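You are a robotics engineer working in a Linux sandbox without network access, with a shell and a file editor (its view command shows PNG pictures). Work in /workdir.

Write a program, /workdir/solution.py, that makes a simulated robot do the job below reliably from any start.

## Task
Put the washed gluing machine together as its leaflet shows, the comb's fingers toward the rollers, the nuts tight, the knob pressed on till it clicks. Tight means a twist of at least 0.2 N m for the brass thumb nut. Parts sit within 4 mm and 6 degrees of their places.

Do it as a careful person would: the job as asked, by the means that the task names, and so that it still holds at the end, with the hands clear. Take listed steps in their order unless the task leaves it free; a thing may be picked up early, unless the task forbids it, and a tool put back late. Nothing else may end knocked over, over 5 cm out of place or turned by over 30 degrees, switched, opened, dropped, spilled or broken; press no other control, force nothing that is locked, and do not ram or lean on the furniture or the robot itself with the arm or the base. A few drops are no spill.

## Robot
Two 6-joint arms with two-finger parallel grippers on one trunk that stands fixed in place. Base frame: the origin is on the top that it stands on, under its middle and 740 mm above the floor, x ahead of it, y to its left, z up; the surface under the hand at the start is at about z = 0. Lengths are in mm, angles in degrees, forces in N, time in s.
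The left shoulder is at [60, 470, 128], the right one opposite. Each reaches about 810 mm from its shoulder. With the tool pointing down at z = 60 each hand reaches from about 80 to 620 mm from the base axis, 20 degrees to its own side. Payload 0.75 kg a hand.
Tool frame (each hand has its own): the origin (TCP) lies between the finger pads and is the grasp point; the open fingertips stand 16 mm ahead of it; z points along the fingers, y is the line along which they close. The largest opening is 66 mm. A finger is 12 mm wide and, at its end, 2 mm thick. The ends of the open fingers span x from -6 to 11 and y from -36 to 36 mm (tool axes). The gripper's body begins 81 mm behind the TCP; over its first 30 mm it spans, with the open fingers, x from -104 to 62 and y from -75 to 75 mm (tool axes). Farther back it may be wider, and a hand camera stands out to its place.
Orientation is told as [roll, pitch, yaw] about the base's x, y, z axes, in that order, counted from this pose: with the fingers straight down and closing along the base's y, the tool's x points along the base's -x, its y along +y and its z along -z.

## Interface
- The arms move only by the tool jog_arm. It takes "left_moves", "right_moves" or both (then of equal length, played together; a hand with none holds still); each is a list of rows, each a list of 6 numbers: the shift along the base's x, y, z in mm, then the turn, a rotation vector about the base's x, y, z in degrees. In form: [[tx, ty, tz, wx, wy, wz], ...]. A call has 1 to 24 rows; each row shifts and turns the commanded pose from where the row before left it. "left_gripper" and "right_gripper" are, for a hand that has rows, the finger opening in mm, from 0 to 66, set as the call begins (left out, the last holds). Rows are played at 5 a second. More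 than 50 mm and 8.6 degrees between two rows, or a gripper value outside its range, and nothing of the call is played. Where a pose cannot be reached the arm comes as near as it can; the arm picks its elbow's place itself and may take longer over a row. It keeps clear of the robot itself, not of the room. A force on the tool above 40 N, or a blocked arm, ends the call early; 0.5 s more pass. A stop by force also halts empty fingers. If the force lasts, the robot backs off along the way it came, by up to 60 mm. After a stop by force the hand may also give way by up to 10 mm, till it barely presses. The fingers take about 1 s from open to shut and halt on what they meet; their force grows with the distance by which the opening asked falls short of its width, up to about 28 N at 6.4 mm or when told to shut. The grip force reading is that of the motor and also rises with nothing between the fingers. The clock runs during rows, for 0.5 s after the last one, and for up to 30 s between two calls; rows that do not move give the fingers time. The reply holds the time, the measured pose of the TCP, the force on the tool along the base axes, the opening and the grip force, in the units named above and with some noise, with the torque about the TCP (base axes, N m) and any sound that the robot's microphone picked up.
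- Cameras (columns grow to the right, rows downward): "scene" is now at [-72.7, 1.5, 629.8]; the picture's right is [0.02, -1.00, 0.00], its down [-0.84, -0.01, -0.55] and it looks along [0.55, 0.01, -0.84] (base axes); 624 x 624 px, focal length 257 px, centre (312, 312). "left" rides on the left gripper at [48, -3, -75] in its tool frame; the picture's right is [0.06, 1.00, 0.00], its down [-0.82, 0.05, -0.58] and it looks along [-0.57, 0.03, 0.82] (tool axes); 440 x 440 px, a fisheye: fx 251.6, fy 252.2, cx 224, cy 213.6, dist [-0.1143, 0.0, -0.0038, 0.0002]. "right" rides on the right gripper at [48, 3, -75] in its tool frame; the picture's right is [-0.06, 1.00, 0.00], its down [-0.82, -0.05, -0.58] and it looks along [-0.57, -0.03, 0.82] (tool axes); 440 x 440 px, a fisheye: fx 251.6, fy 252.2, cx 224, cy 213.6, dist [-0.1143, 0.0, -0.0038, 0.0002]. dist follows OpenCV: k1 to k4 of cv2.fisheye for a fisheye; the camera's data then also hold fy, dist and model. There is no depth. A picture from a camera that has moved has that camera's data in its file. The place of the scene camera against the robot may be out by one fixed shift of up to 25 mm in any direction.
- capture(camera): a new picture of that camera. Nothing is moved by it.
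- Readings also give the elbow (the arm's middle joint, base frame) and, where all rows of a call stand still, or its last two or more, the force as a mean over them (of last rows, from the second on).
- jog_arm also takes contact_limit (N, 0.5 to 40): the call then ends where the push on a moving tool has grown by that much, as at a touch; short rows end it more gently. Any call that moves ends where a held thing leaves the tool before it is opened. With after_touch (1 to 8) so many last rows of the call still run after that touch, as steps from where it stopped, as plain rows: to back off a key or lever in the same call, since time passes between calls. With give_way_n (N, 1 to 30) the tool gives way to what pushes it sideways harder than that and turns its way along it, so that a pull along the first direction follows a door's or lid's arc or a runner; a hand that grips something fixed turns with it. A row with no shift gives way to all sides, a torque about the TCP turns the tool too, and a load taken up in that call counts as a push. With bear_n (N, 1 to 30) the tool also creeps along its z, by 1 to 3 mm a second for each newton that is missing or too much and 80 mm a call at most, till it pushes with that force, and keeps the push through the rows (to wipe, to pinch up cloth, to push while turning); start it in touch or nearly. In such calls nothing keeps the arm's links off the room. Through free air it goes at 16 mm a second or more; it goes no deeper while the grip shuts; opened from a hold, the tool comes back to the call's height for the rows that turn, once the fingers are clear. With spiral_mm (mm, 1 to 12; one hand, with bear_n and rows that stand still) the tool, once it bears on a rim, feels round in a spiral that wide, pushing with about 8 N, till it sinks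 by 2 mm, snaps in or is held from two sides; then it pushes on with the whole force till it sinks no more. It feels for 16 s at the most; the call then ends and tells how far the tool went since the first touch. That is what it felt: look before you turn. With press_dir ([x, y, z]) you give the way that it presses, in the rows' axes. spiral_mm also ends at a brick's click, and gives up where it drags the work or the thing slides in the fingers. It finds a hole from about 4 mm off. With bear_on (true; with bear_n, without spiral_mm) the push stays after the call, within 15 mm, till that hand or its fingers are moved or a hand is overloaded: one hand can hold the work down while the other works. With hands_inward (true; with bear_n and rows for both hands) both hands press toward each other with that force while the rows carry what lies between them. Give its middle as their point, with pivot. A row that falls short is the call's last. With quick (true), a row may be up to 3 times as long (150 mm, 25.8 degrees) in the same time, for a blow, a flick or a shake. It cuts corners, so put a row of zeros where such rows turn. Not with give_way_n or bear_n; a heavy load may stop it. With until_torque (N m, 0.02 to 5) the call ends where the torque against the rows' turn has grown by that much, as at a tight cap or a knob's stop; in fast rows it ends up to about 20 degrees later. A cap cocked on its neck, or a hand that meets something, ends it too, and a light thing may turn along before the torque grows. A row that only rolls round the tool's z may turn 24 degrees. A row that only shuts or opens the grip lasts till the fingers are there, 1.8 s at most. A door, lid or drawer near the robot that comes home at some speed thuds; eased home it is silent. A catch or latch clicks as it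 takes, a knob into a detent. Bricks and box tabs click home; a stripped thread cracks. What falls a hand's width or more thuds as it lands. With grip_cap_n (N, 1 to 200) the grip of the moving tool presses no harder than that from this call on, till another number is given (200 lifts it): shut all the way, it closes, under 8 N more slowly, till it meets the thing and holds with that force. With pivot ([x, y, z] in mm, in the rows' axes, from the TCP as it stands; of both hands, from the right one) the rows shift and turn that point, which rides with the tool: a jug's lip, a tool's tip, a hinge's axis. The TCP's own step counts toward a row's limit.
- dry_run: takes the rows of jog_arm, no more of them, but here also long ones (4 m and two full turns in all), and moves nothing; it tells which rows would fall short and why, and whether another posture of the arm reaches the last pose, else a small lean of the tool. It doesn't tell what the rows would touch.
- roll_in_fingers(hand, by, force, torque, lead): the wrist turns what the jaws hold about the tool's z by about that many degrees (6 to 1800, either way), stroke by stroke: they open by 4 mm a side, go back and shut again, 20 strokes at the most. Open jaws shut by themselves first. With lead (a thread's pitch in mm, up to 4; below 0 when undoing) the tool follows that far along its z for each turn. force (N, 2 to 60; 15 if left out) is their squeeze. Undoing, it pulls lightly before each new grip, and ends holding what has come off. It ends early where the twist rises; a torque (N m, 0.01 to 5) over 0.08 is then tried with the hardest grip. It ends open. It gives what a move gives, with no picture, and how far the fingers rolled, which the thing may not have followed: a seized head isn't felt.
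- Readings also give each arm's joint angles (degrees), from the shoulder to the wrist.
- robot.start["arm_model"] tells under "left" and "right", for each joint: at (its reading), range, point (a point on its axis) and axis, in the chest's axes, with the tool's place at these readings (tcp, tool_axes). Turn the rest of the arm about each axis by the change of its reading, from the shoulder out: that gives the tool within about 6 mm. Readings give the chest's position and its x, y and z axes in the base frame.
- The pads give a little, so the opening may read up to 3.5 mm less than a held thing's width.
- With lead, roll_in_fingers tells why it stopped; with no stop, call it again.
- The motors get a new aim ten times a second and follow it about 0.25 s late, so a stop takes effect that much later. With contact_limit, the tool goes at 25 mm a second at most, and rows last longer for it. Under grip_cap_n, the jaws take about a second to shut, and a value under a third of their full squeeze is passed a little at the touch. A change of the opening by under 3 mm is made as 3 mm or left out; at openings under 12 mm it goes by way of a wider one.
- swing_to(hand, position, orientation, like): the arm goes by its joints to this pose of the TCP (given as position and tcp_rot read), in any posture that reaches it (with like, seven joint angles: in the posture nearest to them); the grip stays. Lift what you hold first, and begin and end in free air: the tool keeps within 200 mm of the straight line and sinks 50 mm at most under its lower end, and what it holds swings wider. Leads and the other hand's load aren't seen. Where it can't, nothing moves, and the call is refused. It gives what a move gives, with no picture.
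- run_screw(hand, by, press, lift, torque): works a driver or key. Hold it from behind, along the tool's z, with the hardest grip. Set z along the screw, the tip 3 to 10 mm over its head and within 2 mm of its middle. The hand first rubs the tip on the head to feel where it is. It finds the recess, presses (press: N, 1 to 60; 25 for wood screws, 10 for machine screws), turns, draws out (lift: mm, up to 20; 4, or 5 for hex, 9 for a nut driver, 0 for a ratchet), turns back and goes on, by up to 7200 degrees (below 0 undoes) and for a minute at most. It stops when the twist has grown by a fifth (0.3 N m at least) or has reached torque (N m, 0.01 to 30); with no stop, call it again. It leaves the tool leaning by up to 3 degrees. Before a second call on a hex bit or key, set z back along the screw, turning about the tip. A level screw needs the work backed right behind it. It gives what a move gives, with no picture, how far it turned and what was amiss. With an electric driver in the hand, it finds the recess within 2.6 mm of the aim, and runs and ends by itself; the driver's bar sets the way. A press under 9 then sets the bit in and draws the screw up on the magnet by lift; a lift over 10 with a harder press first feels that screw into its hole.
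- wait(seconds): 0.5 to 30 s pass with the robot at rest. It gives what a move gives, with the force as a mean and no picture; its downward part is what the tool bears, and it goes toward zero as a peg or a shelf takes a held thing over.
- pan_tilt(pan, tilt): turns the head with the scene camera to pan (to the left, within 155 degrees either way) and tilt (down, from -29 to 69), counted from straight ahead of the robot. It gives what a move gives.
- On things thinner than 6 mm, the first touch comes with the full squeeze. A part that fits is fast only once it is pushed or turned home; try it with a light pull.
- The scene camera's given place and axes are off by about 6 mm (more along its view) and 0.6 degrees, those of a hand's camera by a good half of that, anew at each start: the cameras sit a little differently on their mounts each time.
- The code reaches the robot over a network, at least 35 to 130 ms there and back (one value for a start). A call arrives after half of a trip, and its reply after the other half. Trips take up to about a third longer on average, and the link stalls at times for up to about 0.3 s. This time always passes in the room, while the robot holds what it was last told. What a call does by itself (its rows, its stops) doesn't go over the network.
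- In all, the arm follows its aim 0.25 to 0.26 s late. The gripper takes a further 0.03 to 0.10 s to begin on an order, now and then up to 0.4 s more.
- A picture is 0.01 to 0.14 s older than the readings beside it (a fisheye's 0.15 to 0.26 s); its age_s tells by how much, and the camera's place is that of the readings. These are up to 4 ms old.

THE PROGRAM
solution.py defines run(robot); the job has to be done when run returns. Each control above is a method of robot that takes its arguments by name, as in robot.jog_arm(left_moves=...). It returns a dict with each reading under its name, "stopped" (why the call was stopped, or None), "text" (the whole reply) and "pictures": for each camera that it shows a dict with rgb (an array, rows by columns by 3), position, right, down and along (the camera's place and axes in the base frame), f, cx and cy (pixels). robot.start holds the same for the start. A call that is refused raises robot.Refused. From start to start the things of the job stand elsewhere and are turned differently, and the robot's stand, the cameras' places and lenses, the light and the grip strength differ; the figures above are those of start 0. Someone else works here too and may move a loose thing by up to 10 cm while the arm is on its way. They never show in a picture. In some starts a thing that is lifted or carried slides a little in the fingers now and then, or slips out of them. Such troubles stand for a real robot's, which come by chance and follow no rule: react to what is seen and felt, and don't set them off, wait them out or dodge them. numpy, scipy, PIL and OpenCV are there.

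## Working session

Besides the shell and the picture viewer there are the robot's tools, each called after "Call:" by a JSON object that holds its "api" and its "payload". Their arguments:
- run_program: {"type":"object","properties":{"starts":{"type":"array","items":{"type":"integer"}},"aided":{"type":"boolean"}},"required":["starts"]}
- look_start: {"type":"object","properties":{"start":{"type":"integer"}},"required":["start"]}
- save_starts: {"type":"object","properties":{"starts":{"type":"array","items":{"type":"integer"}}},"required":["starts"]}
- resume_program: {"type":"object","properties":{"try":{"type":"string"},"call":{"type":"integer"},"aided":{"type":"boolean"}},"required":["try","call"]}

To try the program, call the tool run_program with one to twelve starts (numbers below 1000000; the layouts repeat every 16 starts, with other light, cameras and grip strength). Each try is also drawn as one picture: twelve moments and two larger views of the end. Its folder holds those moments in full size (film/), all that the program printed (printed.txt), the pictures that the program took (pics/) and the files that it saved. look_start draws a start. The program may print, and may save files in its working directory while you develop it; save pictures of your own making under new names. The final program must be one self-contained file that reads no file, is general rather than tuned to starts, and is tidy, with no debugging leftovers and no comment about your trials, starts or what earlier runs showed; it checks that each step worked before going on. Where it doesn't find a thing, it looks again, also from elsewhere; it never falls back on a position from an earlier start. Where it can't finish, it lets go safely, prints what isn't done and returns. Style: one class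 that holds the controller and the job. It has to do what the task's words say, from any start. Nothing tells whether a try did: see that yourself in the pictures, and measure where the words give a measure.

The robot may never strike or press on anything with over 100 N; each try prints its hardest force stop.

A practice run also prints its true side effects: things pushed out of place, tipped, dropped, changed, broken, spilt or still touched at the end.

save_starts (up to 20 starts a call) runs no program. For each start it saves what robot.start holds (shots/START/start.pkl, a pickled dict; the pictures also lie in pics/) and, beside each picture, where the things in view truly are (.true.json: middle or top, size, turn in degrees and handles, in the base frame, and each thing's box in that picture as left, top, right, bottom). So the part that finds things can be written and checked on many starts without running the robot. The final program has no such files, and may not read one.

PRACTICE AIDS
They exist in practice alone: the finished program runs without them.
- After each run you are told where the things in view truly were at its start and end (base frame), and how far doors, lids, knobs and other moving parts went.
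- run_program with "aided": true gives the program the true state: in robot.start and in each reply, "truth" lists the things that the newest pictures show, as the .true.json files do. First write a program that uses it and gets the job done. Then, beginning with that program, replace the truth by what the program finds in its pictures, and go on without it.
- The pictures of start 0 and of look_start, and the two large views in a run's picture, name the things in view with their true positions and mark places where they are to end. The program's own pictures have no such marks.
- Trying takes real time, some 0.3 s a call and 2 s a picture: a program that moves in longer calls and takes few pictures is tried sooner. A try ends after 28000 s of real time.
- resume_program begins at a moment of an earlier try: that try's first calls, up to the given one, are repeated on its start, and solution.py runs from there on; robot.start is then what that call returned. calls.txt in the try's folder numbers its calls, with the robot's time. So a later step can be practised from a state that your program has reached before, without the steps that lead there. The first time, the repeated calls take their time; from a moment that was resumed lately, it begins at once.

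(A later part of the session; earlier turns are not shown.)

```bash
cd /workdir; cat src/45_plan.py src/40_table.py; cat dev/e_flip.py; cat dev/build.sh
```

```text
# ---------------------------------------------------------------------------------- grasps

DETOUR = 14  # the cost of setting a part down on its way


def holds(kind):
    """Every way to hold a kind of part: its pose in the tool, its width there, what speaks against it,
    and how far the hand has to draw back for its fingertips to be clear."""
    if kind.holds is None:
        kind.holds = []
        pad = NUT_PAD if kind is NUT else TIP
        for way, side, angle in itertools.product(kind.grips, SIDES, range(0, 360, 9)):
            along = twist(np.r_[0, 0, 0, way.closing * angle])[:3, :3] @ (X if way.closing[2] else -Z)
            axes = np.column_stack((np.cross(side * way.closing, along), side * way.closing, along))
            tool = rigid(axes, way.point + way.bite * along - axes @ pad)
            if not inside(kind.shape, carry(tool, hand_points(way.width + 6))).any():
                points = carry(inverse(tool), kind.shape.points) - TIP
                depths = -points[(np.abs(points[:, 0]) < 8) & (np.abs(points[:, 1]) > way.width / 2 - 2), 2]
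                kind.holds.append(Record(grasp=inverse(tool), width=way.width, cost=way.cost,
                                         clear=min(depths.max(initial=11) + 5, 34)))
    return kind.holds


def backed(tool, distance):
    return tool @ pose(z=-distance)


def righted(kind, place):
    """The pose in which a part is gripped: the closing fingers turn a leaning comb part way upright."""
    lean = math.degrees(math.atan2(-place[2, 0], place[2, 2]))
    if kind is not COMB or abs(lean) > 65:
        return place
    return place @ pose(z=4, pitch=-np.clip(lean, -22, 22)) @ pose(z=-4)


def stance_cost(hand, tool, gap, site):
    """How poor a tool pose is for taking or leaving a part, with its way in; infinite if it is barred."""
    points, terrain, way = hand_points(gap), site.terrain, [joints(hand, tool)]
    if not in_range(way[0]) or room(hand, way[0], points, terrain.tight, terrain.walls) < 1.5:
        return np.inf
    way += [joints(hand, backed(tool, distance)) for distance in (6, 14, 26, 50)]
    gate, hover = (joints(hand, lifted(tool, height)) for height in site.heights)
    if not all(map(in_range, way + [hover])):
        return np.inf
    if room(hand, joints(hand, lifted(tool, -site.sink)), HAND_BODY, terrain.tight, terrain.walls) < 1.5:
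        return np.inf
    cost = lean_cost(tool) + max(45 - gate[2], 0) ** 2 / 40 + (gate[5] / site.twist) ** 2
    cost += crowding(hand, way[0], points, terrain.errors[hand])
    cost += 8 * sum(np.allclose(other[:3], tool[:3], 0, (0.6, 0.6, 0.3, 20)) for other in terrain.tried)
    cost += max(10 - room(hand, hover, points, terrain.tight, terrain.walls), 0) / 2
    for heights, penalty in ((terrain.wide, 1), (terrain.fair, 4), (terrain.tight, np.inf)):
        least = min(room(hand, q, points, heights, terrain.walls) for q in way)
        if least > 1.5:
            return cost + max(5 - least, 0) / 2
        cost += penalty
    return cost


def crowding(hand, q, points, errors):
    """What speaks against a posture near the mast, or near a foot, which the robot shuns by its own readings."""
    read = carry(lifted(forward(hand, 2 * q - flexed(q, errors)), -3), points)
    spare = min(np.maximum(norm(read[:, :2] - (x, y)) - radius, read[:, 2] - top).min() for x, y, radius, top in FEET)
    if spare < -2 or norm(carry(forward(hand, q), HAND_BODY)[:, :2]).min() < 58:
        return np.inf
    return 2 * max(12 - spare, 0)


def lean_cost(tool):
    return (1 + tool[2, 2]) * 30 + tool[2, 1] ** 2 * 40


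def make_site(kind, place, spare, terrain, lean=(0, 57), heights=(0, 60), sink=0):
    """A pose in which a part may be taken or left, with this much spare opening and lean of the tool.

    The hand has to work at two heights above it too, and its body needs room to sink so far.
    """
    place = lifted(place, max(-carry(place, kind.cloud)[:, 2].min(), 0))
    places = np.array([place @ turn for turn in kind.turns])
    most, least = np.cos(np.radians(lean))
    tools = [sorted((tool for tool in places @ inverse(hold.grasp) if least < -tool[2, 2] <= most + 1e-6),
                    key=lean_cost) for hold in holds(kind)]
    return Record(kind=kind, place=place, spare=spare, terrain=terrain, heights=heights, sink=sink, tools=tools,
                  twist=40 if kind is NUT and lean[1] < 10 else 200, known={},
                  bounds=np.array([lean_cost(options[0]) if options else np.inf for options in tools]))


def best_stance(site, hand, k):
    """Cost and tool pose of the best way for a hand to be at a site in one of the holds."""
    if (hand, k) not in site.known:
        best, gap = (np.inf, None), min(holds(site.kind)[k].width + site.spare, 66)
        for tool in site.tools[k]:
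            if lean_cost(tool) < best[0] - 0.01:
                best = min(best, (stance_cost(hand, tool, gap, site), tool), key=lambda pair: pair[0])
        site.known[hand, k] = best
    return site.known[hand, k]


def plan_move(start, end, limit=np.inf):
    """The best way to carry a part from one site to another without letting go; its cost may be infinite."""
    best = Record(cost=limit, hand=None)
    bounds = start.bounds + end.bounds + [hold.cost for hold in holds(start.kind)]
    for k, hand in itertools.product(np.argsort(bounds), SHOULDERS):
        if bounds[k] >= best.cost:
            break
        hold, (first, pick) = holds(start.kind)[k], best_stance(start, hand, k)
        if hold.cost + first + end.bounds[k] < best.cost:
            second, place = best_stance(end, hand, k)
            if (cost := hold.cost + first + second) < best.cost:
                best = Record(cost=cost, hand=hand, hold=hold, pick=pick, place=place @ hold.grasp, end=end)
    return best if best.hand else Record(cost=np.inf)


def stopovers(start, rest):
    """Sites on the bare table for a part in this rest: between the arms, and near where it lies."""
    kind, terrain = start.kind, start.terrain
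    spots = np.stack(np.meshgrid(np.arange(100, 560, 10), np.arange(-450, 450, 10)), -1).reshape(-1, 2)
    size = max(kind.plan) / 2
    spare = below(terrain.space, spots) - min(size, 25)
    usable = (spare > 14) & (below(terrain.walls, spots) > size + 70)
    reach = np.max([norm(spots - shoulder[:2]) for shoulder in SHOULDERS.values()], 0)
    for costs in [reach] * 4 + [norm(spots - start.place[:2, 3]) / 2] * 3:
        spot = spots[np.where(usable, costs - 3 * np.minimum(spare, size + 25), np.inf).argmin()]
        if not usable.any():
            break
        usable &= norm(spots - spot) > 60
        for yaw in (0,) if kind.axis and abs(rest[2, kind.axis]) > 0.9 else range(0, 360, 30):
            place = pose(*spot, yaw=yaw) @ rest
            if below(terrain.space, carry(place, kind.cloud)).min() > 14:
                yield make_site(kind, place, 12, terrain)


def plan_direct(start, goal):
    """The move straight to a seat.  Only the comb shows which way round it is while it lies on its side."""
    upright = start.kind is COMB or tilt(start.kind, start.place, goal.place) < 60
    return plan_move(start, goal) if upright else Record(cost=np.inf)


def plan_route(start, goal):
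    """The first move of the best way to a goal: straight there, or by a stop on the table."""
    def off(place):
        return tilt(start.kind, place, goal.place)

    best = plan_direct(start, goal)
    for rest in sorted(start.kind.stands, key=off):
        if best.cost <= DETOUR + 10 or off(rest) > max(off(start.place) - 20, 6):
            break
        for site in stopovers(start, rest):
            onward = plan_move(site, goal, best.cost - DETOUR).cost if off(rest) < 6 else 1.6 * off(rest)
            first = plan_move(start, site, best.cost - DETOUR - onward) if onward < best.cost else best
            if first.cost + DETOUR + onward < best.cost:
                best, best.cost = first, first.cost + DETOUR + onward
    return best


def plan_shunt(start, goal):
    """The move of a part that lies hemmed in to a place from which there is a way to its goal."""
    rest = min(start.kind.stands + start.kind.falls, key=lambda rest: tilt(start.kind, start.place, rest))
    sites = sorted(stopovers(start, rest), key=lambda site: -below(start.terrain.walls, site.place[:3, 3]) // 60)
    moves = (move for site in sites if (move := plan_move(start, site)).cost < np.inf)
    return next((move for move in itertools.islice(moves, 12) if plan_route(move.end, goal).cost < np.inf),
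                Record(cost=np.inf))


def plan_return(hand, kind, grasp, gap, home):
    """Where to leave a part that is held so: at the site it came from if the hand can, else on the table."""
    for site in itertools.chain([home], *(stopovers(home, rest) for rest in kind.stands)):
        tools = [site.place @ turn @ inverse(grasp) for turn in kind.turns]
        cost, tool = min(((stance_cost(hand, tool, gap, site), tool) for tool in tools if tool[2, 2] < -0.5),
                         key=lambda pair: pair[0], default=(np.inf, None))
        if cost < np.inf:
            return tool @ grasp
    return home.place


def nearest(kind, place, like):
    """Of the poses that leave a part just as it lies, the one turned most like another."""
    place = min((place @ turn for turn in kind.turns), key=lambda other: norm(between(other, like)[3:]))
    if kind.axis is not None:
        place = place @ rigid(spin(kind.axis, between(place, like)[3:] @ place[:3, kind.axis]))
    return place


def gap_between(kind, first, second):
    """The farthest that a point of a part moves from one pose to another."""
    return norm(carry(first, kind.cloud) - carry(second, kind.cloud)).max()

# ---------------------------------------------------------------------------------- the table

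MAP_CORNER, MAP_SIZE = np.array((-320, -900)), (1150, 1750)  # maps have one cell per mm
SPAN = 440  # how far to the left of the frame its parts may lie
FEET = ((60, 470, 118, 76), (60, -470, 118, 76), (0, 0, 60, 50))  # no hand may go there: x, y, radius, top
PARKED = {"left": pose(350, 440, 280) @ DOWN, "right": pose(340, -400, 280) @ DOWN}


def cells(points):
    """Map pixels (column, row) under world points."""
    return (points[..., :2] - MAP_CORNER)[..., ::-1]


def below(heights, points):
    rows, columns = np.clip(points[..., :2] - MAP_CORNER + 0.5, 0, np.subtract(MAP_SIZE, 1)).astype(int).T
    return heights[rows, columns].T


def stamp(heights, shape, place):
    """Raise a height map to the top of a shape."""
    for piece in shape.pieces:
        points = carry(place, piece)
        low = np.maximum(cells(points).min(0).astype(int) - 1, 0)
        high = cells(points).max(0).astype(int) + 3
        patch = heights[low[1]:high[1], low[0]:high[0]]
        if patch.size:
            mask = fill(patch.shape, [cells(points) - low])
            patch[mask] = np.maximum(patch[mask], points[:, 2].max())


def wall_distance(unknown, bare, machine):
    """Map of the distance to what is tall: the leaflet, the walls, the mast and all that lies unseen.

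    Beside the robot's own body, where the cameras see little, the walls are taken to run straight on.
    """
    own = np.zeros(MAP_SIZE, np.uint8)
    cv2.circle(own, cells(machine[:3, 3]).astype(int), 170, 1, -1)
    unknown = cv2.morphologyEx(np.uint8(unknown), cv2.MORPH_CLOSE, np.ones((61, 61)))
    unknown[bare | (own > 0)] = 0
    unknown[:210 - MAP_CORNER[0]] = unknown[210 - MAP_CORNER[0]]
    unknown = cv2.morphologyEx(unknown, cv2.MORPH_OPEN, np.ones((41, 41)))
    labels = cv2.connectedComponents(unknown)[1]
    tall = np.uint8(np.isin(labels, np.r_[labels[-1], labels[:, 0], labels[:, -1]]) & (unknown > 0))
    cv2.line(tall, cells(np.zeros(2)).astype(int), cells(np.array((-90, 0))).astype(int), 1, 50)
    return sum(sign * cv2.distanceTransform(mask, cv2.DIST_L2, 5) for sign, mask in ((1, 1 - tall), (-1, tall)))


def on_table(points, walls):
    """Whether a part with these points can be one of ours: off the walls and off the robot's feet."""
    middle = points.mean(0)[:2]
    return bool(below(walls, middle) > 12 and middle[0] > -30 and norm(middle) > 55
                and all(norm(middle - foot[:2]) > 115 for foot in SHOULDERS.values()))


def room(hand, q, points, heights, walls):
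    """How far an arm, and these points of its tool, keep from the heights, the walls and its foot."""
    elbow, wrist, tool = limbs(hand, q)
    corners = carry(pose(*SHOULDERS[hand], yaw=q[0]), 300 * spin(1, q[1] - 11.3)[:, 2] + UPPER_CORNERS)
    points = carry(tool, points)
    return min((points[:, 2] - below(heights, points)).min(),
               below(walls, np.vstack((points, corners))).min() - 10,
               below(walls, np.linspace(elbow, wrist, 5)).min() - 32,
               norm(points[:, :2] - SHOULDERS[hand][:2]).min() - 85)
def body(a):
    S=int(os.getcwd().split('start')[-1]); rng=np.random.default_rng(S)
    a.persist(a.get_bearings); base=a.candidates; step=STEPS[13]
    for rep in range(8):
        if a.reading['time_s']>1500: break
        a.tag='nut'; a.fallen=set(); a.note('=====',rep)
        mine=base(NUT)
        if not mine: break
        target=mine[rng.integers(len(mine))]; others=[p.pose[:3,3].copy() for p in mine if p is not target]
        a.candidates=lambda k: sorted((p for p in a.loose if p.kind is k and all(norm(p.pose[:3,3]-o)>15 for o in others)),key=a.trust,reverse=True)[:1]
        def flip():
            for k in range(6):
                part=a.candidates(NUT)[0]
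                if part.pose[2,2]<-.9: return
                rest=NUT.falls[0] if abs(part.pose[2,2])<.5 else NUT.falls[1]
                start=make_site(NUT,part.pose,12,a.terrain(part))
                plan=min((plan_move(start,s) for s in itertools.islice(stopovers(start,rest),14)),key=lambda p:p.cost); plan.spare=12
                if plan.cost==np.inf: return
                a.note('PLAN','nut',plan.hand,plan.cost,False,part.pose[:3,3],'tool z',plan.pick[:3,2],'x',plan.pick[:3,0])
                arm=a.take(part,plan); a.fallen.add('nut')
                if arm: a.check_hold(arm); a.set_down(arm,plan.place)
        a.persist(flip,NUT); a.note('FLIPPED',[p.pose[2,2] for p in a.candidates(NUT)])
        for p in a.candidates(NUT):
            for d,yaw,pitch in ((155,0,0),(155,120,-25),(155,-120,25),(255,60,0)):
                v=a.look_at(a.worker,p.pose[:3,3],d,yaw,pitch)
                if v: a.note('HUB',d,[(round(float(f.pose[2,2])),round(float(hub_shown(v,f.pose)),2)) for f in a.scan(v,p.pose[:3,3],30) if f.kind is NUT])
        def act():
            arm=a.fetch(step); a.check_hold(arm); a.note('HELD',len(a.log)-1)
            home=make_site(NUT,arm.origin,6,a.terrain())
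            a.set_down(arm,plan_return(arm.hand,NUT,arm.grasp,arm.width+6,home))
        a.note('RESULT',a.persist(act,NUT)); a.save()
    a.say('wall',int(time.time()-a.w0))
def run(robot): guarded(robot,body)
#!/bin/bash
# build.sh exp.py : solution.py = sources + dev harness + experiment ; no argument: the final program
cd /workdir
if [ -z "$1" ]; then cat src/[0-9]*.py | grep -vE '^\s*self\.note\(|#dev$' > solution.py; else cat src/[0-9]*.py dev/harness.py dev/$1 > solution.py; fi
python -c "import ast;ast.parse(open('solution.py').read())"; wc -l solution.py
```

```bash
cd /workdir/runs; for r in 051_*; do echo == $r; grep -E "HUB|FLIPPED|RESULT" $r/notes.txt | cut -c1-110 | head -50; done; cat ../dev/nn.sh; cat ../dev/v.py
```

```text
== 051_start203
[75 228s L30] FLIPPED [np.float64(-0.007595731835364095)]
[78 236s L31] HUB 155 [(0, 0.26)]
[80 243s L32] HUB 155 [(0, 0.19)]
[83 253s L33] HUB 155 [(0, 0.36)]
[86 261s L34] HUB 255 [(0, 0.51)]
[125 340s L44] RESULT True
[146 385s L49] FLIPPED [np.float64(-0.006429672727744546)]
[149 394s L50] HUB 155 [(0, 0.45)]
[151 401s L51] HUB 155 [(0, 0.17)]
[154 410s L52] HUB 155 [(0, 0.31)]
[157 420s L53] HUB 255 [(0, 0.53)]
[197 509s L63] RESULT True
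[221 562s L69] FLIPPED [np.float64(-0.0014984298327935163)]
[224 578s L70] HUB 155 [(0, 0.1)]
[226 585s L71] HUB 155 [(0, 0.15)]
[229 596s L72] HUB 155 [(0, 0.54)]
[232 605s L73] HUB 255 [(0, 0.48)]
[436 1096s L121] RESULT True
[457 1140s L126] FLIPPED [np.float64(-0.026225958539301042)]
[460 1157s L127] HUB 155 [(0, 0.05)]
[462 1164s L128] HUB 155 [(0, 0.16)]
[464 1171s L129] HUB 155 [(0, 0.42)]
[467 1184s L130] HUB 255 [(0, 0.26)]
[506 1278s L140] RESULT True
[526 1321s L145] FLIPPED [np.float64(-0.003484586086523195)]
[529 1337s L146] HUB 155 [(0, 0.52)]
[531 1344s L147] HUB 155 [(0, 0.16)]
[534 1354s L148] HUB 155 [(0, 0.2)]
[537 1362s L149] HUB 255 [(0, 0.38)]
[578 1452s L159] RESULT True
[601 1505s L165] FLIPPED [np.float64(-0.00723404722049758)]
[604 1515s L166] HUB 155 [(0, 0.26)]
[606 1522s L167] HUB 155 [(0, 0.19)]
[608 1528s L168] HUB 155 [(0, 0.38)]
[611 1537s L169] HUB 255 [(0, 0.56)]
[652 1621s L179] RESULT True
== 051_start22
[75 224s L30] FLIPPED [np.float64(-0.0045535286544787015)]
[78 236s L31] HUB 155 [(0, 0.3)]
[81 247s L32] HUB 155 [(0, 0.43)]
[84 255s L33] HUB 155 [(0, 0.47)]
[87 263s L34] HUB 255 [(0, 0.62)]
[126 334s L44] RESULT True
[147 383s L49] FLIPPED [np.float64(0.023122727540388376)]
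[150 403s L50] HUB 155 [(0, 0.47)]
[153 414s L51] HUB 155 [(0, 0.2)]
[156 423s L52] HUB 155 [(0, 0.4)]
[159 430s L53] HUB 255 [(0, 0.32)]
[200 520s L63] RESULT True
[222 565s L68] FLIPPED [np.float64(-0.006145887313641798)]
[225 576s L69] HUB 155 [(0, 0.31)]
[227 583s L70] HUB 155 [(0, 0.31)]
[229 589s L71] HUB 155 [(0, 0.33)]
[232 602s L72] HUB 255 [(0, 0.42)]
[273 681s L82] RESULT True
[293 720s L87] FLIPPED [np.float64(-0.01668880649086479)]
[296 739s L88] HUB 155 [(0, 0.58)]
[298 746s L89] HUB 155 [(0, 0.23)]
[300 752s L90] HUB 155 [(0, 0.62)]
[303 764s L91] HUB 255 [(0, 0.4)]
[362 893s L106] RESULT True
[382 938s L111] FLIPPED [np.float64(-0.003313065280210979)]
[385 958s L112] HUB 155 [(0, 0.23)]
[387 965s L113] HUB 155 [(0, 0.22)]
[390 975s L114] HUB 155 [(0, 0.44)]
[393 983s L115] HUB 255 [(0, 0.4)]
[471 1172s L135] RESULT True
[506 1252s L143] FLIPPED [np.float64(-0.997802068887291)]
[508 1257s L144] HUB 155 [(-1, 0.51)]
[510 1264s L145] HUB 155 [(-1, 0.58)]
[512 1271s L146] HUB 155 []
[515 1282s L147] HUB 255 []
[591 1451s L167] RESULT True
[611 1490s L172] FLIPPED [np.float64(-0.0008616843390341792)]
[614 1500s L173] HUB 155 [(0, 0.37)]
[616 1506s L174] HUB 155 [(0, 0.27)]
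[619 1515s L175] HUB 155 [(0, 0.22)]
[621 1522s L176] HUB 255 [(0, 0.47)]
[1171 3067s L410] RESULT False
== 051_start23
[82 256s L32] FLIPPED [np.float64(0.00010878904390961884)]
[85 270s L33] HUB 155 [(0, 0.24)]
[87 277s L34] HUB 155 [(0, 0.19)]
[90 286s L35] HUB 155 [(0, 0.32)]
[93 294s L36] HUB 255 [(0, 0.48)]
[134 370s L47] RESULT True
[155 410s L52] FLIPPED [np.float64(-0.007257222746158501)]
[158 427s L53] HUB 155 [(0, 0.23)]
[160 434s L54] HUB 155 [(0, 0.14)]
[163 444s L55] HUB 155 [(0, 0.31)]
[166 452s L56] HUB 255 [(0, 0.47)]
[206 524s L66] RESULT True
[226 564s L71] FLIPPED [np.float64(-0.027520909542874828)]
[229 575s L72] HUB 155 [(0, 0.32)]
[231 582s L73] HUB 155 [(0, 0.2)]
[234 592s L74] HUB 155 [(0, 0.4)]
[237 599s L75] HUB 255 [(0, 0.49)]
[278 675s L86] RESULT True
[322 767s L96] FLIPPED [np.float64(-0.9999916004397751)]
[325 776s L97] HUB 155 [(-1, 0.44)]
[328 788s L98] HUB 155 [(-1, 0.39)]
[331 796s L99] HUB 155 [(-1, 0.65)]
[333 804s L100] HUB 255 [(-1, 0.38)]
[555 1277s L163] RESULT True
[596 1368s L173] FLIPPED [np.float64(-0.9999745424194721)]
[599 1377s L174] HUB 155 [(-1, 0.49)]
[602 1389s L175] HUB 155 [(-1, 0.44)]
[605 1397s L176] HUB 155 [(-1, 0.6)]
[607 1402s L177] HUB 255 [(-1, 0.42)]
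[684 1576s L195] RESULT True
== 051_start236
[72 225s L28] FLIPPED [np.float64(-0.013213691769065707)]
[74 235s L29] HUB 155 [(0, 0.54)]
[76 239s L30] HUB 155 [(0, 0.29)]
[79 249s L31] HUB 155 [(0, 0.63)]
[82 258s L32] HUB 255 [(0, 0.54)]
[122 344s L42] RESULT True
[145 402s L47] FLIPPED [np.float64(0.047860325409109665)]
[147 412s L48] HUB 155 [(0, 0.23)]
[149 416s L49] HUB 155 [(0, 0.28)]
[152 427s L50] HUB 155 [(0, 0.57)]
[155 436s L51] HUB 255 [(0, 0.47)]
[194 521s L61] RESULT True
[235 618s L71] FLIPPED [np.float64(-0.9999899819864826)]
[238 629s L72] HUB 155 [(-1, 0.37)]
[240 634s L73] HUB 155 [(-1, 0.57)]
[243 646s L74] HUB 155 [(-1, 0.33)]
[246 657s L75] HUB 255 [(-1, 0.3)]
[327 847s L95] RESULT True
[347 890s L100] FLIPPED [np.float64(-0.012607176598371152)]
[349 898s L101] HUB 155 [(0, 0.61)]
[351 903s L102] HUB 155 [(0, 0.16)]
[354 913s L103] HUB 155 [(0, 0.35)]
[357 921s L104] HUB 255 [(0, 0.55)]
[590 1744s L197] RESULT True
== 051_start26
[56 183s L25] FLIPPED [np.float64(0.9999881517921336)]
== 051_start28
[78 261s L31] FLIPPED [np.float64(-0.011361359832910268)]
[80 267s L32] HUB 155 [(0, 0.62)]
[82 271s L33] HUB 155 [(0, 0.3)]
[85 281s L34] HUB 155 [(0, 0.37)]
[88 290s L35] HUB 255 [(0, 0.39)]
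[128 374s L45] RESULT True
[185 512s L58] FLIPPED [np.float64(-0.9999727198148727)]
[188 524s L59] HUB 155 [(-1, 0.46)]
[190 530s L60] HUB 155 [(-1, 0.6)]
[193 539s L61] HUB 155 []
[195 546s L62] HUB 255 [(-1, 0.45)]
[618 1948s L240] RESULT False
#!/bin/bash
# nn.sh run from to regex count
awk -v a=$2 -v b=$3 '{match($0,/L[0-9]+\]/); n=substr($0,RSTART+1,RLENGTH-2)+0; if(n>=a&&n<=b) print}' /workdir/runs/$1/notes.txt | grep -E "$4" | sed -E 's/^\[[0-9]+ //; s/ +/ /g; s/ (do|fetch|approach|act|free_hands|search):[0-9]+.*//' | cut -c1-${6:-130} | head -${5:-14}
"""v.py run 'idx list' [scale cols crop]: looks with overlays"""
from lib import *
run=sys.argv[1]; D=load(run); idx=eval(sys.argv[2]); sc=float(sys.argv[3]) if len(sys.argv)>3 else 1.5; cols=int(sys.argv[4]) if len(sys.argv)>4 else 3
crop=eval(sys.argv[5]) if len(sys.argv)>5 else (0,330,0,440); plain=len(sys.argv)>6
ims=[]
for i in idx:
    l=D['log'][i]; v=view_of(l); items=[]
    if l['held']: items.append((KIND[l['held'][0]].shape,l['tool']@l.get('grasp',l['held'][1])))
    items+=[(FRAME,l['machine'])]+[(KIND[n].shape,l['machine']@T) for n,T in l.get('fitted',[])]
    items+=[(KIND[n].shape,T) for n,T,q in l.get('found',[])]
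    im=show(v,[] if plain else items,sc); r0,r1,c0,c1=[int(c*sc) for c in crop]; ims.append(im[r0:r1,c0:c1])
mont(ims,cols,'/tmp/a.png',[f"{i} {D['log'][i]['tag']}" for i in idx])
```

```bash
cd /workdir; cat src/35_detect.py; cat src/20_models.py
```

```text
# ---------------------------------------------------------------------------------- finding parts

def seeds(view, kind, centre, radius):
    """Places and headings where, seen from above, a patch has the colour and the size of a kind."""
    def box(image, size):
        return cv2.boxFilter(image, -1, tuple(int(side / cell) | 1 for side in size[::-1]),
                             normalize=False, borderType=cv2.BORDER_CONSTANT)

    cell, plan = 2, np.array(kind.plan)
    half = int((radius + plan.max() / 2) / cell) + 8
    rows, columns = (np.indices((2 * half + 1,) * 2) - half) * cell
    points = np.stack((rows + centre[0], columns + centre[1], 0 * rows + kind.rests[0][2, 3]), -1)
    top = sample(EVIDENCE[kind.coats[0][0]][view.rest], project(view, points))
    best, heading = np.full(top.shape, -1.), np.zeros(top.shape)
    near, far = np.maximum(plan, 24) + 12, np.maximum(plan, 24) + 24
    inner, gap, outer = (box(np.ones((201, 201)), size)[100, 100] for size in (plan, near, far))
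    for yaw in np.arange(0, 180, max(45 * plan.min() / plan.max(), 2)):
        turn = cv2.getRotationMatrix2D((half, half), -yaw, 1)
        turned = cv2.warpAffine(top, turn, top.shape)
        alike = np.maximum(turned, 0)
        score = box(turned, plan) / inner - (box(alike, far) - box(alike, near)) / (outer - gap)
        score = cv2.warpAffine(score, turn, top.shape, flags=cv2.INTER_LINEAR | cv2.WARP_INVERSE_MAP)
        heading[score > best] = yaw
        best = np.maximum(best, score)
    best[np.hypot(rows, columns) > radius] = -1
    found = []
    while best.max() > 0.2 and len(found) < kind.count + 3:
        peak = np.unravel_index(best.argmax(), best.shape)
        found.append((points[peak], heading[peak]))
        offsets = (points - points[peak]) @ spin(2, heading[peak])
        best[(np.abs(offsets[..., :2]) < 0.3 * plan + 16).all(-1)] = -1
    return found


def tint_match(view, kind, place, radius):
    """How much a part's silhouette covers of its colours, for each shift of up to so many pixels."""
    seen, total = inverse(view.pose) @ place, 0
    for colour, pieces in kind.coats:
        pieces = [pixels(view, carry(seen, piece)) for piece in pieces]
        low, high = np.vstack(pieces).min(0).astype(int) - 1, np.vstack(pieces).max(0).astype(int) + 2
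        mask = fill((high - low)[::-1], [piece - low for piece in pieces])
        tints = cv2.warpAffine(view.rest, np.c_[np.eye(2), radius - low], high - low + 2 * radius,
                               flags=cv2.INTER_NEAREST)
        total += cv2.matchTemplate(EVIDENCE[colour][tints], np.float32(mask), cv2.TM_CCORR)
    return total


def tilt(kind, place, other):
    """By what angle a part stands differently in two poses, whatever its heading."""
    ups = np.array([place[2, :3] @ turn[:3, :3] for turn in kind.turns])
    if kind.axis is None:
        return math.degrees(math.acos(np.clip((ups @ other[2, :3]).max(), -1, 1)))
    slopes = np.arccos(np.clip(np.r_[other[2, kind.axis], ups[:, kind.axis]], -1, 1))
    return math.degrees(np.abs(slopes[1:] - slopes[0]).min())


def floor(view, point):
    """The height of what is under a point: the frame's foot or the table."""
    return FOOT[2] * (np.abs(carry(inverse(view.machine), point)[:2]) < FOOT[:2]).all()


def at_rest(view, kind, place):
    """Whether a part lies as it was laid out, or flat on the floor, and not on some other thing."""
    height = place[2, 3] - floor(view, place[:3, 3])
    return any(abs(height - rest[2, 3]) < kind.play[0] + 2 and tilt(kind, place, rest) < 3 + 2 * max(kind.play[1:])
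               for rest in kind.rests + kind.falls)


def rest_doubt(view, kind, place, shift=4, turn=6, most=10):
    height, roll, pitch = np.minimum(kind.play if at_rest(view, kind, place) else (6, 10, 10), most)
    return spread((shift, shift, height, roll, pitch, turn), spin(2, heading_of(place)))


def heading_of(place):
    x, y = place[:2, 1] if abs(place[2, 1]) < 0.7 else place[:2, 0]
    return math.degrees(math.atan2(-x, y))


def blades_shown(view, place):
    """The share of a comb's brass blades that shows where it should."""
    points = np.array(list(itertools.product((5, 8, 12, 16, 20, 23), np.add.outer(BLADES, (-2, 2)).flat, (1, 3))))
    points = points[~hidden(COMB.shape, carry(inverse(place), view.pose[:3, 3]), points, 0.01)]
    tints = sample(view.tints, project(view, carry(place, points)))
    return np.isin(tints, (YELLOW, WOOD)).sum() / (np.count_nonzero(tints) + 8)


def hub_shown(view, place):
    """How clearly a nut that lies flat shows its hub, whichever way up the pose has it."""
    place = place if place[2, 2] < 0 else place @ pose(z=3, roll=180)
    return fit_edges(view, HUB, place, spread((0.5, 0.5, 0.5, 0.1, 0.1, 0.1)), (), (2.5,)).score


def judge(view, kind, fit):
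    """Rate a fitted part: its merit against rivals for the same pixels, and its quality by itself."""
    fit.kind, fit.mask = kind, silhouette(view, kind.shape, fit.pose)
    scale = view.focal[0] / norm(fit.pose[:3, 3] - view.pose[:3, 3])
    near, far = (cv2.dilate(np.uint8(fit.mask), disc(int(k + k * scale))) > 0 for k in (2, 4))
    inner, ring = (EVIDENCE[kind.coats[0][0]][view.tints[mask & view.open]] for mask in (fit.mask, far & ~near))
    cloud, total = carry(fit.pose, kind.cloud), tint_match(view, kind, fit.pose, 0).item()
    framed, lowest = np.mean(sample(view.open | view.covered, project(view, cloud))), cloud[:, 2].min()
    fit.shown, fit.inner = len(inner) / max(fit.mask.sum(), 1) * framed, total / (len(inner) + 1)
    fit.merit = ((fit.score - 0.3) * fit.length + total / (4 + 4 * scale)) * np.clip(1.25 + lowest / 20, 0.5, 1)
    fit.quality = fit.score + min(fit.inner, 0.9) - np.maximum(ring, 0).sum() / (len(ring) + 1)
    if kind is COMB and blades_shown(view, fit.pose) < 0.36:
        fit.quality -= 0.3
    if kind is NUT and abs(fit.pose[2, 2]) > 0.9 and (hub_shown(view, fit.pose) > 0.26) == (fit.pose[2, 2] > 0):
        fit.merit *= 0.6
    if not at_rest(view, kind, fit.pose):
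        fit.merit *= 0.85
        fit.quality -= 0.1 + max(lowest - 18, 0) / max(kind.plan)
    fit.scale = scale
    return fit


def slid(view, kind, place, reach, others):
    """A part's pose slid on its level, by up to so many mm, to where it suits the view best; and how well."""
    radius = min(int(view.focal[0] / norm(place[:3, 3] - view.pose[:3, 3]) * reach) + 2, MARGIN)
    shift, score = best_shift(edge_match(view, kind.shape, place, radius, others)
                              + tint_match(view, kind, place, radius) / 4)
    return shifted(view, place, shift, level=True), score


def track(view, kind, place, others):
    """The fit of a part that was last seen in this pose."""
    start, _ = slid(view, kind, place, 6, others)
    return judge(view, kind, fit_edges(view, kind.shape, start, rest_doubt(view, kind, start, 3, 4, 3), others))


def match(view, kind, rests, point, yaw, others):
    """The best fit of a kind of part near a seed, in one of these rests."""
    length, fits = max(kind.plan), []
    for rest in rests:
        rest = lifted(rest, floor(view, point))
        spot = on_level(view, project(view, point), rest[2, 3]) if length < 100 else point
        swings = range(0, 180, 15) if length < 50 else (-3, 0, 3)
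        if kind.axis is not None and abs(rest[2, kind.axis]) > 0.9:
            swings = (0,)
        alike = any(np.allclose(rest @ turn, pose(yaw=180) @ rest) for turn in kind.turns)
        for end in (0,) if alike else (0, 180):
            starts = [slid(view, kind, pose(*spot[:2], yaw=yaw + swing + end) @ rest, 5 + length / 9, others)
                      for swing in swings]
            for start, _ in sorted(starts, key=lambda pair: -pair[1])[:1 + (len(starts) > 3)]:
                fit = fit_edges(view, kind.shape, start, rest_doubt(view, kind, start), others,
                                (6, 4, 3, 2.5) if length > 100 else (4, 3, 2.5))
                fits.append(judge(view, kind, fit))
    return max(fits, key=lambda fit: fit.merit)


def propped(view, fit, others):
    """Improve the fit of a part that may have come to lie on other things, higher up or aslant."""
    kind, wide = fit.kind, spread((6, 6, 10, 10, 10, 6))
    for _ in range(5 * (fit.score < 0.6 and fit.quality > 0.5)):
        fits = [fit]
        for rise, slope, lean, yaw in ((0, 0, 0, 0), (15, 0, 0, 0), (35, 0, 0, 0), (8, 12, 0, 0), (8, -12, 0, 0),
                                       (0, 0, 25, 0), (0, 0, -25, 0), (0, 0, 0, 7), (0, 0, 0, -7), (0, 0, 0, 180)):
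            start = moved(fit.pose @ pose(yaw=yaw), np.r_[0, 0, 0, spin(2, heading_of(fit.pose)) @ (slope, lean, 0)])
            start[:3, 3] = on_level(view, project(view, start[:3, 3]), start[2, 3] + rise)
            start, _ = slid(view, kind, start, 5 + max(kind.plan) / 9, others)
            fits.append(judge(view, kind, fit_edges(view, kind.shape, start, wide, others, (8, 6, 4, 2.5))))
        fit = max(fits, key=lambda other: other.merit)
        if fit.merit < 1.01 * fits[0].merit:
            break
    return fit


def clash(first, second, fallen):
    """Whether two fits claim the same pixels.  A fallen part may lie on one of another colour."""
    colours = {fit.kind.coats[0][0].replace("mirror", "pale") for fit in (first, second)}
    if len(colours) > 1 and {first.kind.name, second.kind.name} & fallen:
        return False
    return (first.mask & second.mask).sum() > 0.4 * min(first.mask.sum(), second.mask.sum())


def find_parts(view, kinds, centre, radius, others, fallen, known=()):
    """The parts that a view shows round a place: known ones, and any of these kinds.

    The other things are the frame and what is fitted to it.  Parts of the kinds that have fallen may
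    lie in any way, also on the frame's foot or on another part.
    """
    frame, *fitted = (silhouette(view, shape, place, 2) for shape, place in others)
    if fallen:
        frame = (silhouette(view, SIDE_PLATES, view.machine, 2) & (view.tints == RED)
                 | silhouette(view, LABEL, view.machine, 2))
    view.covered = np.any([frame, view.walled] + fitted, 0)
    view.open = view.free & ~view.covered
    view.rest = np.uint8(view.tints * view.open)
    fits = [track(view, part.kind, part.pose, others) for part in known]
    for kind in kinds:
        rests = kind.rests
        if kind.name in fallen:
            rests = [lifted(rest, height) for rest in rests + kind.falls for height in (0, 9)]
        matches = [match(view, kind, rests, *seed, others) for seed in seeds(view, kind, centre, radius)]
        fits += [propped(view, fit, others) for fit in matches] if kind.name in fallen else matches
    found = []
    for fit in sorted(fits, key=lambda fit: -fit.merit):
        sunk = inside(FRAME, carry(inverse(view.machine) @ lifted(fit.pose, 3), fit.kind.cloud)).mean()
        if fit.quality > 1 and fit.shown > 0.5 and sunk < 0.1 and not any(clash(fit, other, fallen) for other in found):
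            found.append(fit)
    return found


def bore_shown(view, place):
    """Whether the knob's face in view bears out its pose (1) or the reverse (-1); 0 if no face shows."""
    eye = carry(inverse(place), view.pose[:3, 3])
    if abs(eye[1]) - 14 < 0.2 * norm(eye):
        return 0
    end, bright = np.sign(eye[1]), view.rgb.sum(2) + 10
    rings = [np.vstack([circle((1, 0, 0, 0, 0, radius), 14 * end, 16)[0] for radius in radii])
             for radii in ((1, 2.5, 4), (9, 12, 15))]
    hub, rim = (np.median(sample(bright, project(view, carry(place, ring)))) for ring in rings)
    return end if hub < 0.8 * rim else -end


def stub_shown(view, place):
    """How much better the brass roller's stub shows where its pose has it than at the other end."""
    ends = place, place @ pose(yaw=180)
    fits = [fit_edges(view, STUB, end, spread((1, 1, 1, 0.1, 0.1, 0.1)), [(BRASS.shape, other)], (2.5,))
            for end, other in (ends, ends[::-1])]
    return sum(sign * (fit.score - 0.33) * min(fit.length / 12, 1) for sign, fit in zip(SIDES, fits))


def fit_held(view, kind, grasp, width, others):
    """How a part sits in the fingers, which may have let it slide or swing since it sat so."""
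    def refine(slip):
        guess = view.tool @ pose(*TIP) @ slip @ pose(*-TIP) @ grasp
        lever = np.eye(6)
        lever[:3, 3:] = np.radians(np.cross(AXES, carry(view.tool, TIP) - guess[:3, 3]))
        fit = fit_edges(view, kind.shape, guess, lever @ doubt @ lever.T, others)
        fit.merit = fit.score + (0.8 * (blades_shown(view, fit.pose) - 0.7) if kind is COMB else 0)
        return fit

    doubt = spread((2, 0.8, 2, 1 if width > 10 else 4, 4, 1), view.tool[:3, :3])
    fit = refine(np.eye(4))
    if fit.length > 30 and fit.merit < 0.62:
        swings = range(-60, 61, 12) if kind is NUT else range(-12, 13, 6) if kind is COMB else range(-24, 25, 12)
        fits = [refine(pose(x, 0, z, pitch=swing)) for x, z, swing in itertools.product((-5, 0, 5), (-5, 0, 5), swings)]
        fit = max([fit] + [other for other in fits if other.length > 0.7 * fit.length
                           and other.merit > max(fit.merit, 0.45) + 0.1], key=lambda other: other.merit)
    return nearest(kind, inverse(view.tool) @ fit.pose, grasp) if fit.score > 0.35 else grasp, fit


def colour_shown(view, kind, place, others):
    """How much of a part's colour there is where other things leave it in sight, from -1 to 1."""
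    colour, pieces = kind.coats[0]
    points = carry(place, np.vstack([piece.mean(0) + share * (piece - piece.mean(0))
                                     for piece in pieces for share in (0.2, 0.4, 0.6, 0.75, 0.85)]))
    for other, where in others:
        back = inverse(where)
        points = points[~hidden(other, carry(back, view.pose[:3, 3]), carry(back, points), 0)]
    tints = sample(view.tints, project(view, points))
    return EVIDENCE[colour][tints].sum() / (np.count_nonzero(tints) + 2)


def fit_seated(view, step, place, others):
    """Where a part truly is that should sit at this place; None if it isn't seen there."""
    fits = [fit_edges(view, step.kind.shape, moved(place, np.r_[short * step.back, 0, 0, 0]),
                      spread((1, 2, 3, 2, 2, 1)), others) for short in (0, 6, 12, 18)]
    for fit in fits:
        fit.colour = colour_shown(view, step.kind, fit.pose, others)
        fit.merit = (fit.score + fit.colour / 2 + 0.15 * (fit is fits[0])) * (fit.length > 0.7 * fits[0].length)
    fit = max(fits, key=lambda fit: fit.merit)
    view.seated = fits  #dev
    return nearest(step.kind, fit.pose, place) if fit.merit > 0.52 else None

# ---------------------------------------------------------------------------------- the machine

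SIDES = (1, -1)
PLATE = ((-62, -49.6, 74), (-49.6, -42.4, 56), (-42.4, -34, 74), (-34, -12.6, 111),
         (-12.6, 12.6, 36), (12.6, 34, 111), (34, 37.4, 74), (37.4, 46.6, 48),
         (46.6, 62, 74))  # a side plate's columns: from x, to x, top
FOOT = (72, 125, 8)  # half the depth and width of the frame's foot, and its height
SIDE_PLATES = make_shape([(a, b, 95 * side, 105 * side, FOOT[2], top) for side in SIDES for a, b, top in PLATE],
                         [(2, x, 100 * side, 111, 133.5, 3) for side in SIDES for x in (-25, 25)])
FRAME = make_shape([((-FOOT[0], FOOT[0]), (-FOOT[1], FOOT[1]), (0, FOOT[2])), *SIDE_PLATES.boxes],
                   SIDE_PLATES.rods, step=2.5)
LABEL = make_shape([(-65, -51, -32, 32, 7, 8)])  # on the foot, and of much the same colour as brass


def make_kind(name, colour, count, shape, plan, rests, grips, flips=(), axis=None, play=(1.5, 1, 1),
              trim=None, stands=None, falls=()):
    """A sort of part.  Its own axes are those of the machine when it is in place.

    The plan is its rough width and length from above.  A rest is its height, roll and pitch as it is
    laid out, and the play is how far these may be off; the stands are the rests in which it may be
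    set down, and the falls those in which it may land.  Flips, and turns about the axis, leave the
    part as it was.  The trim is the colour of its thin pieces, and how far along it they reach.
    """
    turns = [np.eye(4)]
    if axis is not None:
        turns = [rigid(spin(axis, angle)) for angle in range(0, 360, 15)]
    for flip in flips:
        turns += [rigid(spin(flip, 180)) @ turn for turn in turns]
    coats = [(colour, shape.pieces)]
    if trim:
        thin = [np.sort(np.ptp(piece, axis=0))[1] < 17 and np.abs(piece[:, 1]).max() < trim[1]
                for piece in shape.pieces]
        coats = [(tint, [piece for piece, flag in zip(shape.pieces, thin) if flag == wanted])
                 for tint, wanted in ((colour, False), (trim[0], True))]
    rests, stands, falls = ([pose(0, 0, *rest) for rest in group] for group in (rests, stands or rests, falls))
    return Record(name=name, coats=coats, count=count, shape=shape, plan=plan, grips=grips, holds=None,
                  rests=rests, stands=stands, falls=falls, play=play, axis=axis, turns=turns,
                  cloud=np.unique(np.vstack(shape.pieces + [shape.points[::4]]).round(1), axis=0))


def grip(point, closing, width, cost=0, bite=0):
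    """The fingertips reach to a point of a part, or a bite beyond it, and close along this direction."""
    return Record(point=point, closing=closing, width=width, cost=cost, bite=bite)


def block(half, grooves):
    """A bearing or a spacer: a core between two flanges, grooved for the shafts."""
    return make_shape(
        [(-12, 12, -5.85, 5.85, -half, half)] + [(-16, 16, 5.85 * s, 9.5 * s, -half, half) for s in SIDES],
        holes=[(1, 0, half * end, -9.5, 9.5, 5.6) for end in grooves],
        lines=[((5.6 * s, -9.5, half * end), (5.6 * s, 9.5, half * end)) for s in SIDES for end in grooves])


def roller(body, shaft, collars, right_end=-112):
    return make_shape(rods=[(1, 0, 0, -70, 70, body), (1, 0, 0, right_end, -70, shaft), (1, 0, 0, 70, 112, shaft)]
                      + [(1, 0, 0, *collar) for collar in collars], step=2)


X, Y, Z = AXES
BEARING = make_kind(
    "bearing", "yellow", 4, block(8, (1,)), (28, 22), [(8, 0, 0), (8, 180, 0)],
    [grip((0, 0, 0), Y, 19), grip((0, 0, -2.6), Y, 19), grip((0, 0, 0), X, 32, 8)], (2,),
    stands=[(8, 0, 0), (8, 180, 0), (16, 0, 90)], falls=[(16, 0, 90), (9.5, 90, 0)])
SPACER = make_kind(
    "spacer", "pale", 2, block(21, SIDES), (30, 24), [(21, 0, 0)],
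    [grip((0, 0, 9), Y, 19), grip((0, 0, 9), X, 32, 8)], (0, 2), falls=[(16, 0, 90), (9.5, 90, 0)])
CAP = make_kind(
    "cap bar", "black", 2,
    make_shape([(-35, 35, -9, 9, -6, 6)], holes=[(2, 25 * s, 0, -6, 6, 4) for s in SIDES]),
    (70, 18), [(6, 0, 0)], [grip((0, 0, 0), Y, 18, bite=1), grip((0, 0, 0), Z, 12, 8)], (0, 2),
    stands=[(6, 0, 0), (13.5, 45, 0)], falls=[(9, 90, 0)])
NUT = make_kind(
    "nut", "yellow", 4,
    make_shape(rods=[(2, 0, 0, -3.5, 6.5, 12.45), (2, 0, 0, -6.5, -3.5, 7)], holes=[(2, 0, 0, -6.5, 6.5, 3.6)]),
    (24, 24), [(6.5, 0, 0)], [grip((0, 0, -2.5), Y, 25.5), grip((0, 0, 1.5), Y, 25.5, 6)], axis=2,
    stands=[(6.5, 0, 0), (12.5, 90, 0)], falls=[(6.5, 180, 0), (12.5, 90, 0)])
HUB = make_shape(rods=NUT.shape.rods[1:], step=1)  # a nut's underside
PAN = make_kind(
    "pan", "pale", 1,
    make_shape([(-34, 34, -80, 80, -14, -12)] + [(32 * s, 34 * s, -80, 80, -12, 14) for s in SIDES]
               + [(-32, 32, 78 * s, 80 * s, -12, 14) for s in SIDES], step=2.5),
    (70, 160), [(14, 0, 0)], [grip((33, 0, 0), X, 2)], (2,))
PAN.coats = [("pale", [grid((-34, 34), (-80, 80), (14, 14), step=80)])]  # its outside mirrors the mat
BRASS = make_kind(
    "brass roller", "yellow", 1, roller(25.8, 5, ((86, 90, 8.2), (-90, -86, 8.2), (-114, -112, 8.2)), -128),
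    (52, 140), [(38, 0, 0)], [grip((0, 0, 0), X, 52, bite=5)], axis=1, play=(5, 2, 1), trim=("shaft", 200),
    stands=[(26, 0, 0)], falls=[(26, 0, 0)])
STUB = make_shape(rods=BRASS.shape.rods[-1:] + [(1, 0, 0, -128, -114, 5)], step=1)  # its end for the knob
RUBBER = make_kind(
    "rubber roller", "black", 1, roller(16, 5, ((86, 90, 8.2), (-90, -86, 8.2))),
    (32, 140), [(28, 0, 0)], [grip((0, 0, 0), X, 32, bite=5)], (2,), axis=1, play=(5, 2, 1), trim=("shaft", 200),
    stands=[(16, 0, 0)], falls=[(16, 0, 0)])
STEEL = make_kind(
    "steel roller", "mirror", 1, roller(15, 4, ((90.3, 94.2, 7.3), (-94.2, -90.3, 7.3))),
    (30, 140), [(27, 0, 0)], [grip((0, 0, 0), X, 30, bite=3)], (2,), axis=1, play=(5, 2, 1), trim=("shaft", 200),
    stands=[(15, 0, 0)], falls=[(15, 0, 0)])
BLADES = (-54, -27, 27, 54)  # where the comb has its fingers
COMB = make_kind(
    "comb", "mirror", 1,
    make_shape([(-2.65, 2.65, -111, 111, -11, 11)] + [(-6.3, 6.3, 90.2 * s, 93.5 * s, -11, 11) for s in SIDES]
               + [(2.65, 25, y - 3, y + 3, 1, 3) for y in BLADES], step=2),
    (5, 222), [(13, 0, 0), (24, 0, 0), (10, 0, -90), (15, 0, 44), (18, 0, 130)],
    [grip((0, 0, -2), X, 5.3), grip((10, 0, 2), Y, 60, 25, bite=2), grip((0, 0, 0), Z, 22, 8, bite=1.5)],
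    play=(6, 3, 10), trim=("blade", 80),
    stands=[(11, 0, 0), (6.3, 0, -90)], falls=[(11, 180, 0)])
KNOB = make_kind(
    "knob", "black", 1, make_shape(rods=[(1, 0, 0, -14, 14, 20.5)], holes=[(1, 0, 0, 0, 14, 6.2)]),
    (40, 28), [(31, 0, 0)], [grip((0, 0, 0), X, 41, bite=3)], axis=1, play=(3, 3, 1),
    stands=[(20.5, 0, 0)], falls=[(20.5, 0, 0), (14, 90, 0)])
ENDED = (BRASS, KNOB)  # these look much the same either way round, and fit only one way
KINDS = (BRASS, RUBBER, STEEL, PAN, COMB, KNOB, CAP, SPACER, BEARING, NUT)


def make_step(kind, seat, gates, past=4, rub=False, back=Z, nudge=(0, 0, 0), drop=0, room=0, slack=3,
              lean=(0, 57)):
    """A part and its seat in the machine.

    It goes in against 'back' and may catch at the gates, so far short of its seat; it is through
    one when it is seen 'past' it, and some parts may be rubbed through.  Once in, it is nudged by
    so much.  Where the hand has no room at the seat it is let go 'drop' short of it, give or take
    the slack; the hand's pose is planned 'room' above it, leaning by an angle in the span 'lean'.
    """
    hover = max(gates[0] + 25, 155 - seat[2, 3]) if back[2] else gates[0] + 20
    return Record(kind=kind, seat=seat, gate=gates[0], gates=gates, back=back, hover=hover, past=past, rub=rub,
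                  nudge=np.array(nudge), drop=drop, room=room, lean=lean, slack=slack, misses=0)


TIGHT = 0.2  # N m, for a nut
STROKE = 160  # the wrist turns a nut from so far on one side to so far on the other
NUT_PAD = TIP - (3, 0, 0)  # a nut has to be held near the tool's axis
STEPS = (  # in the leaflet's order
    [make_step(BEARING, pose(0, 100 * s, 44), [75], nudge=(0, 4 * s, 0), drop=6, room=8, slack=4.5) for s in SIDES]
    + [make_step(PAN, pose(0, 0, 22), [8], past=3, drop=1, room=4),
       make_step(BRASS, pose(0, 0, 52), [8.2], past=3, rub=True, slack=5.5),
       make_step(COMB, pose(-46, 0, 67), [18], rub=True),
       make_step(STEEL, pose(42, 0, 52), [29.3], rub=True, drop=14, room=33, slack=7)]
    + [make_step(SPACER, pose(0, 100 * s, 73), [59], nudge=(0, 4 * s, 0)) for s in SIDES]
    + [make_step(RUBBER, pose(0, 0, 94), [8.2], past=3, rub=True, slack=5.5)]
    + [make_step(BEARING, pose(0, 100 * s, 102, roll=180), [17]) for s in SIDES]
    + [make_step(CAP, pose(0, 100 * s, 117), [22.5, 10], rub=True) for s in SIDES]
    + [make_step(NUT, pose(x, 100 * s, 129.5), [11.5], past=1.6, lean=(0, 3)) for s in SIDES for x in (25, -25)]
    + [make_step(KNOB, pose(0, -127, 52), [15], back=-Y, lean=(25, 57))])
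```

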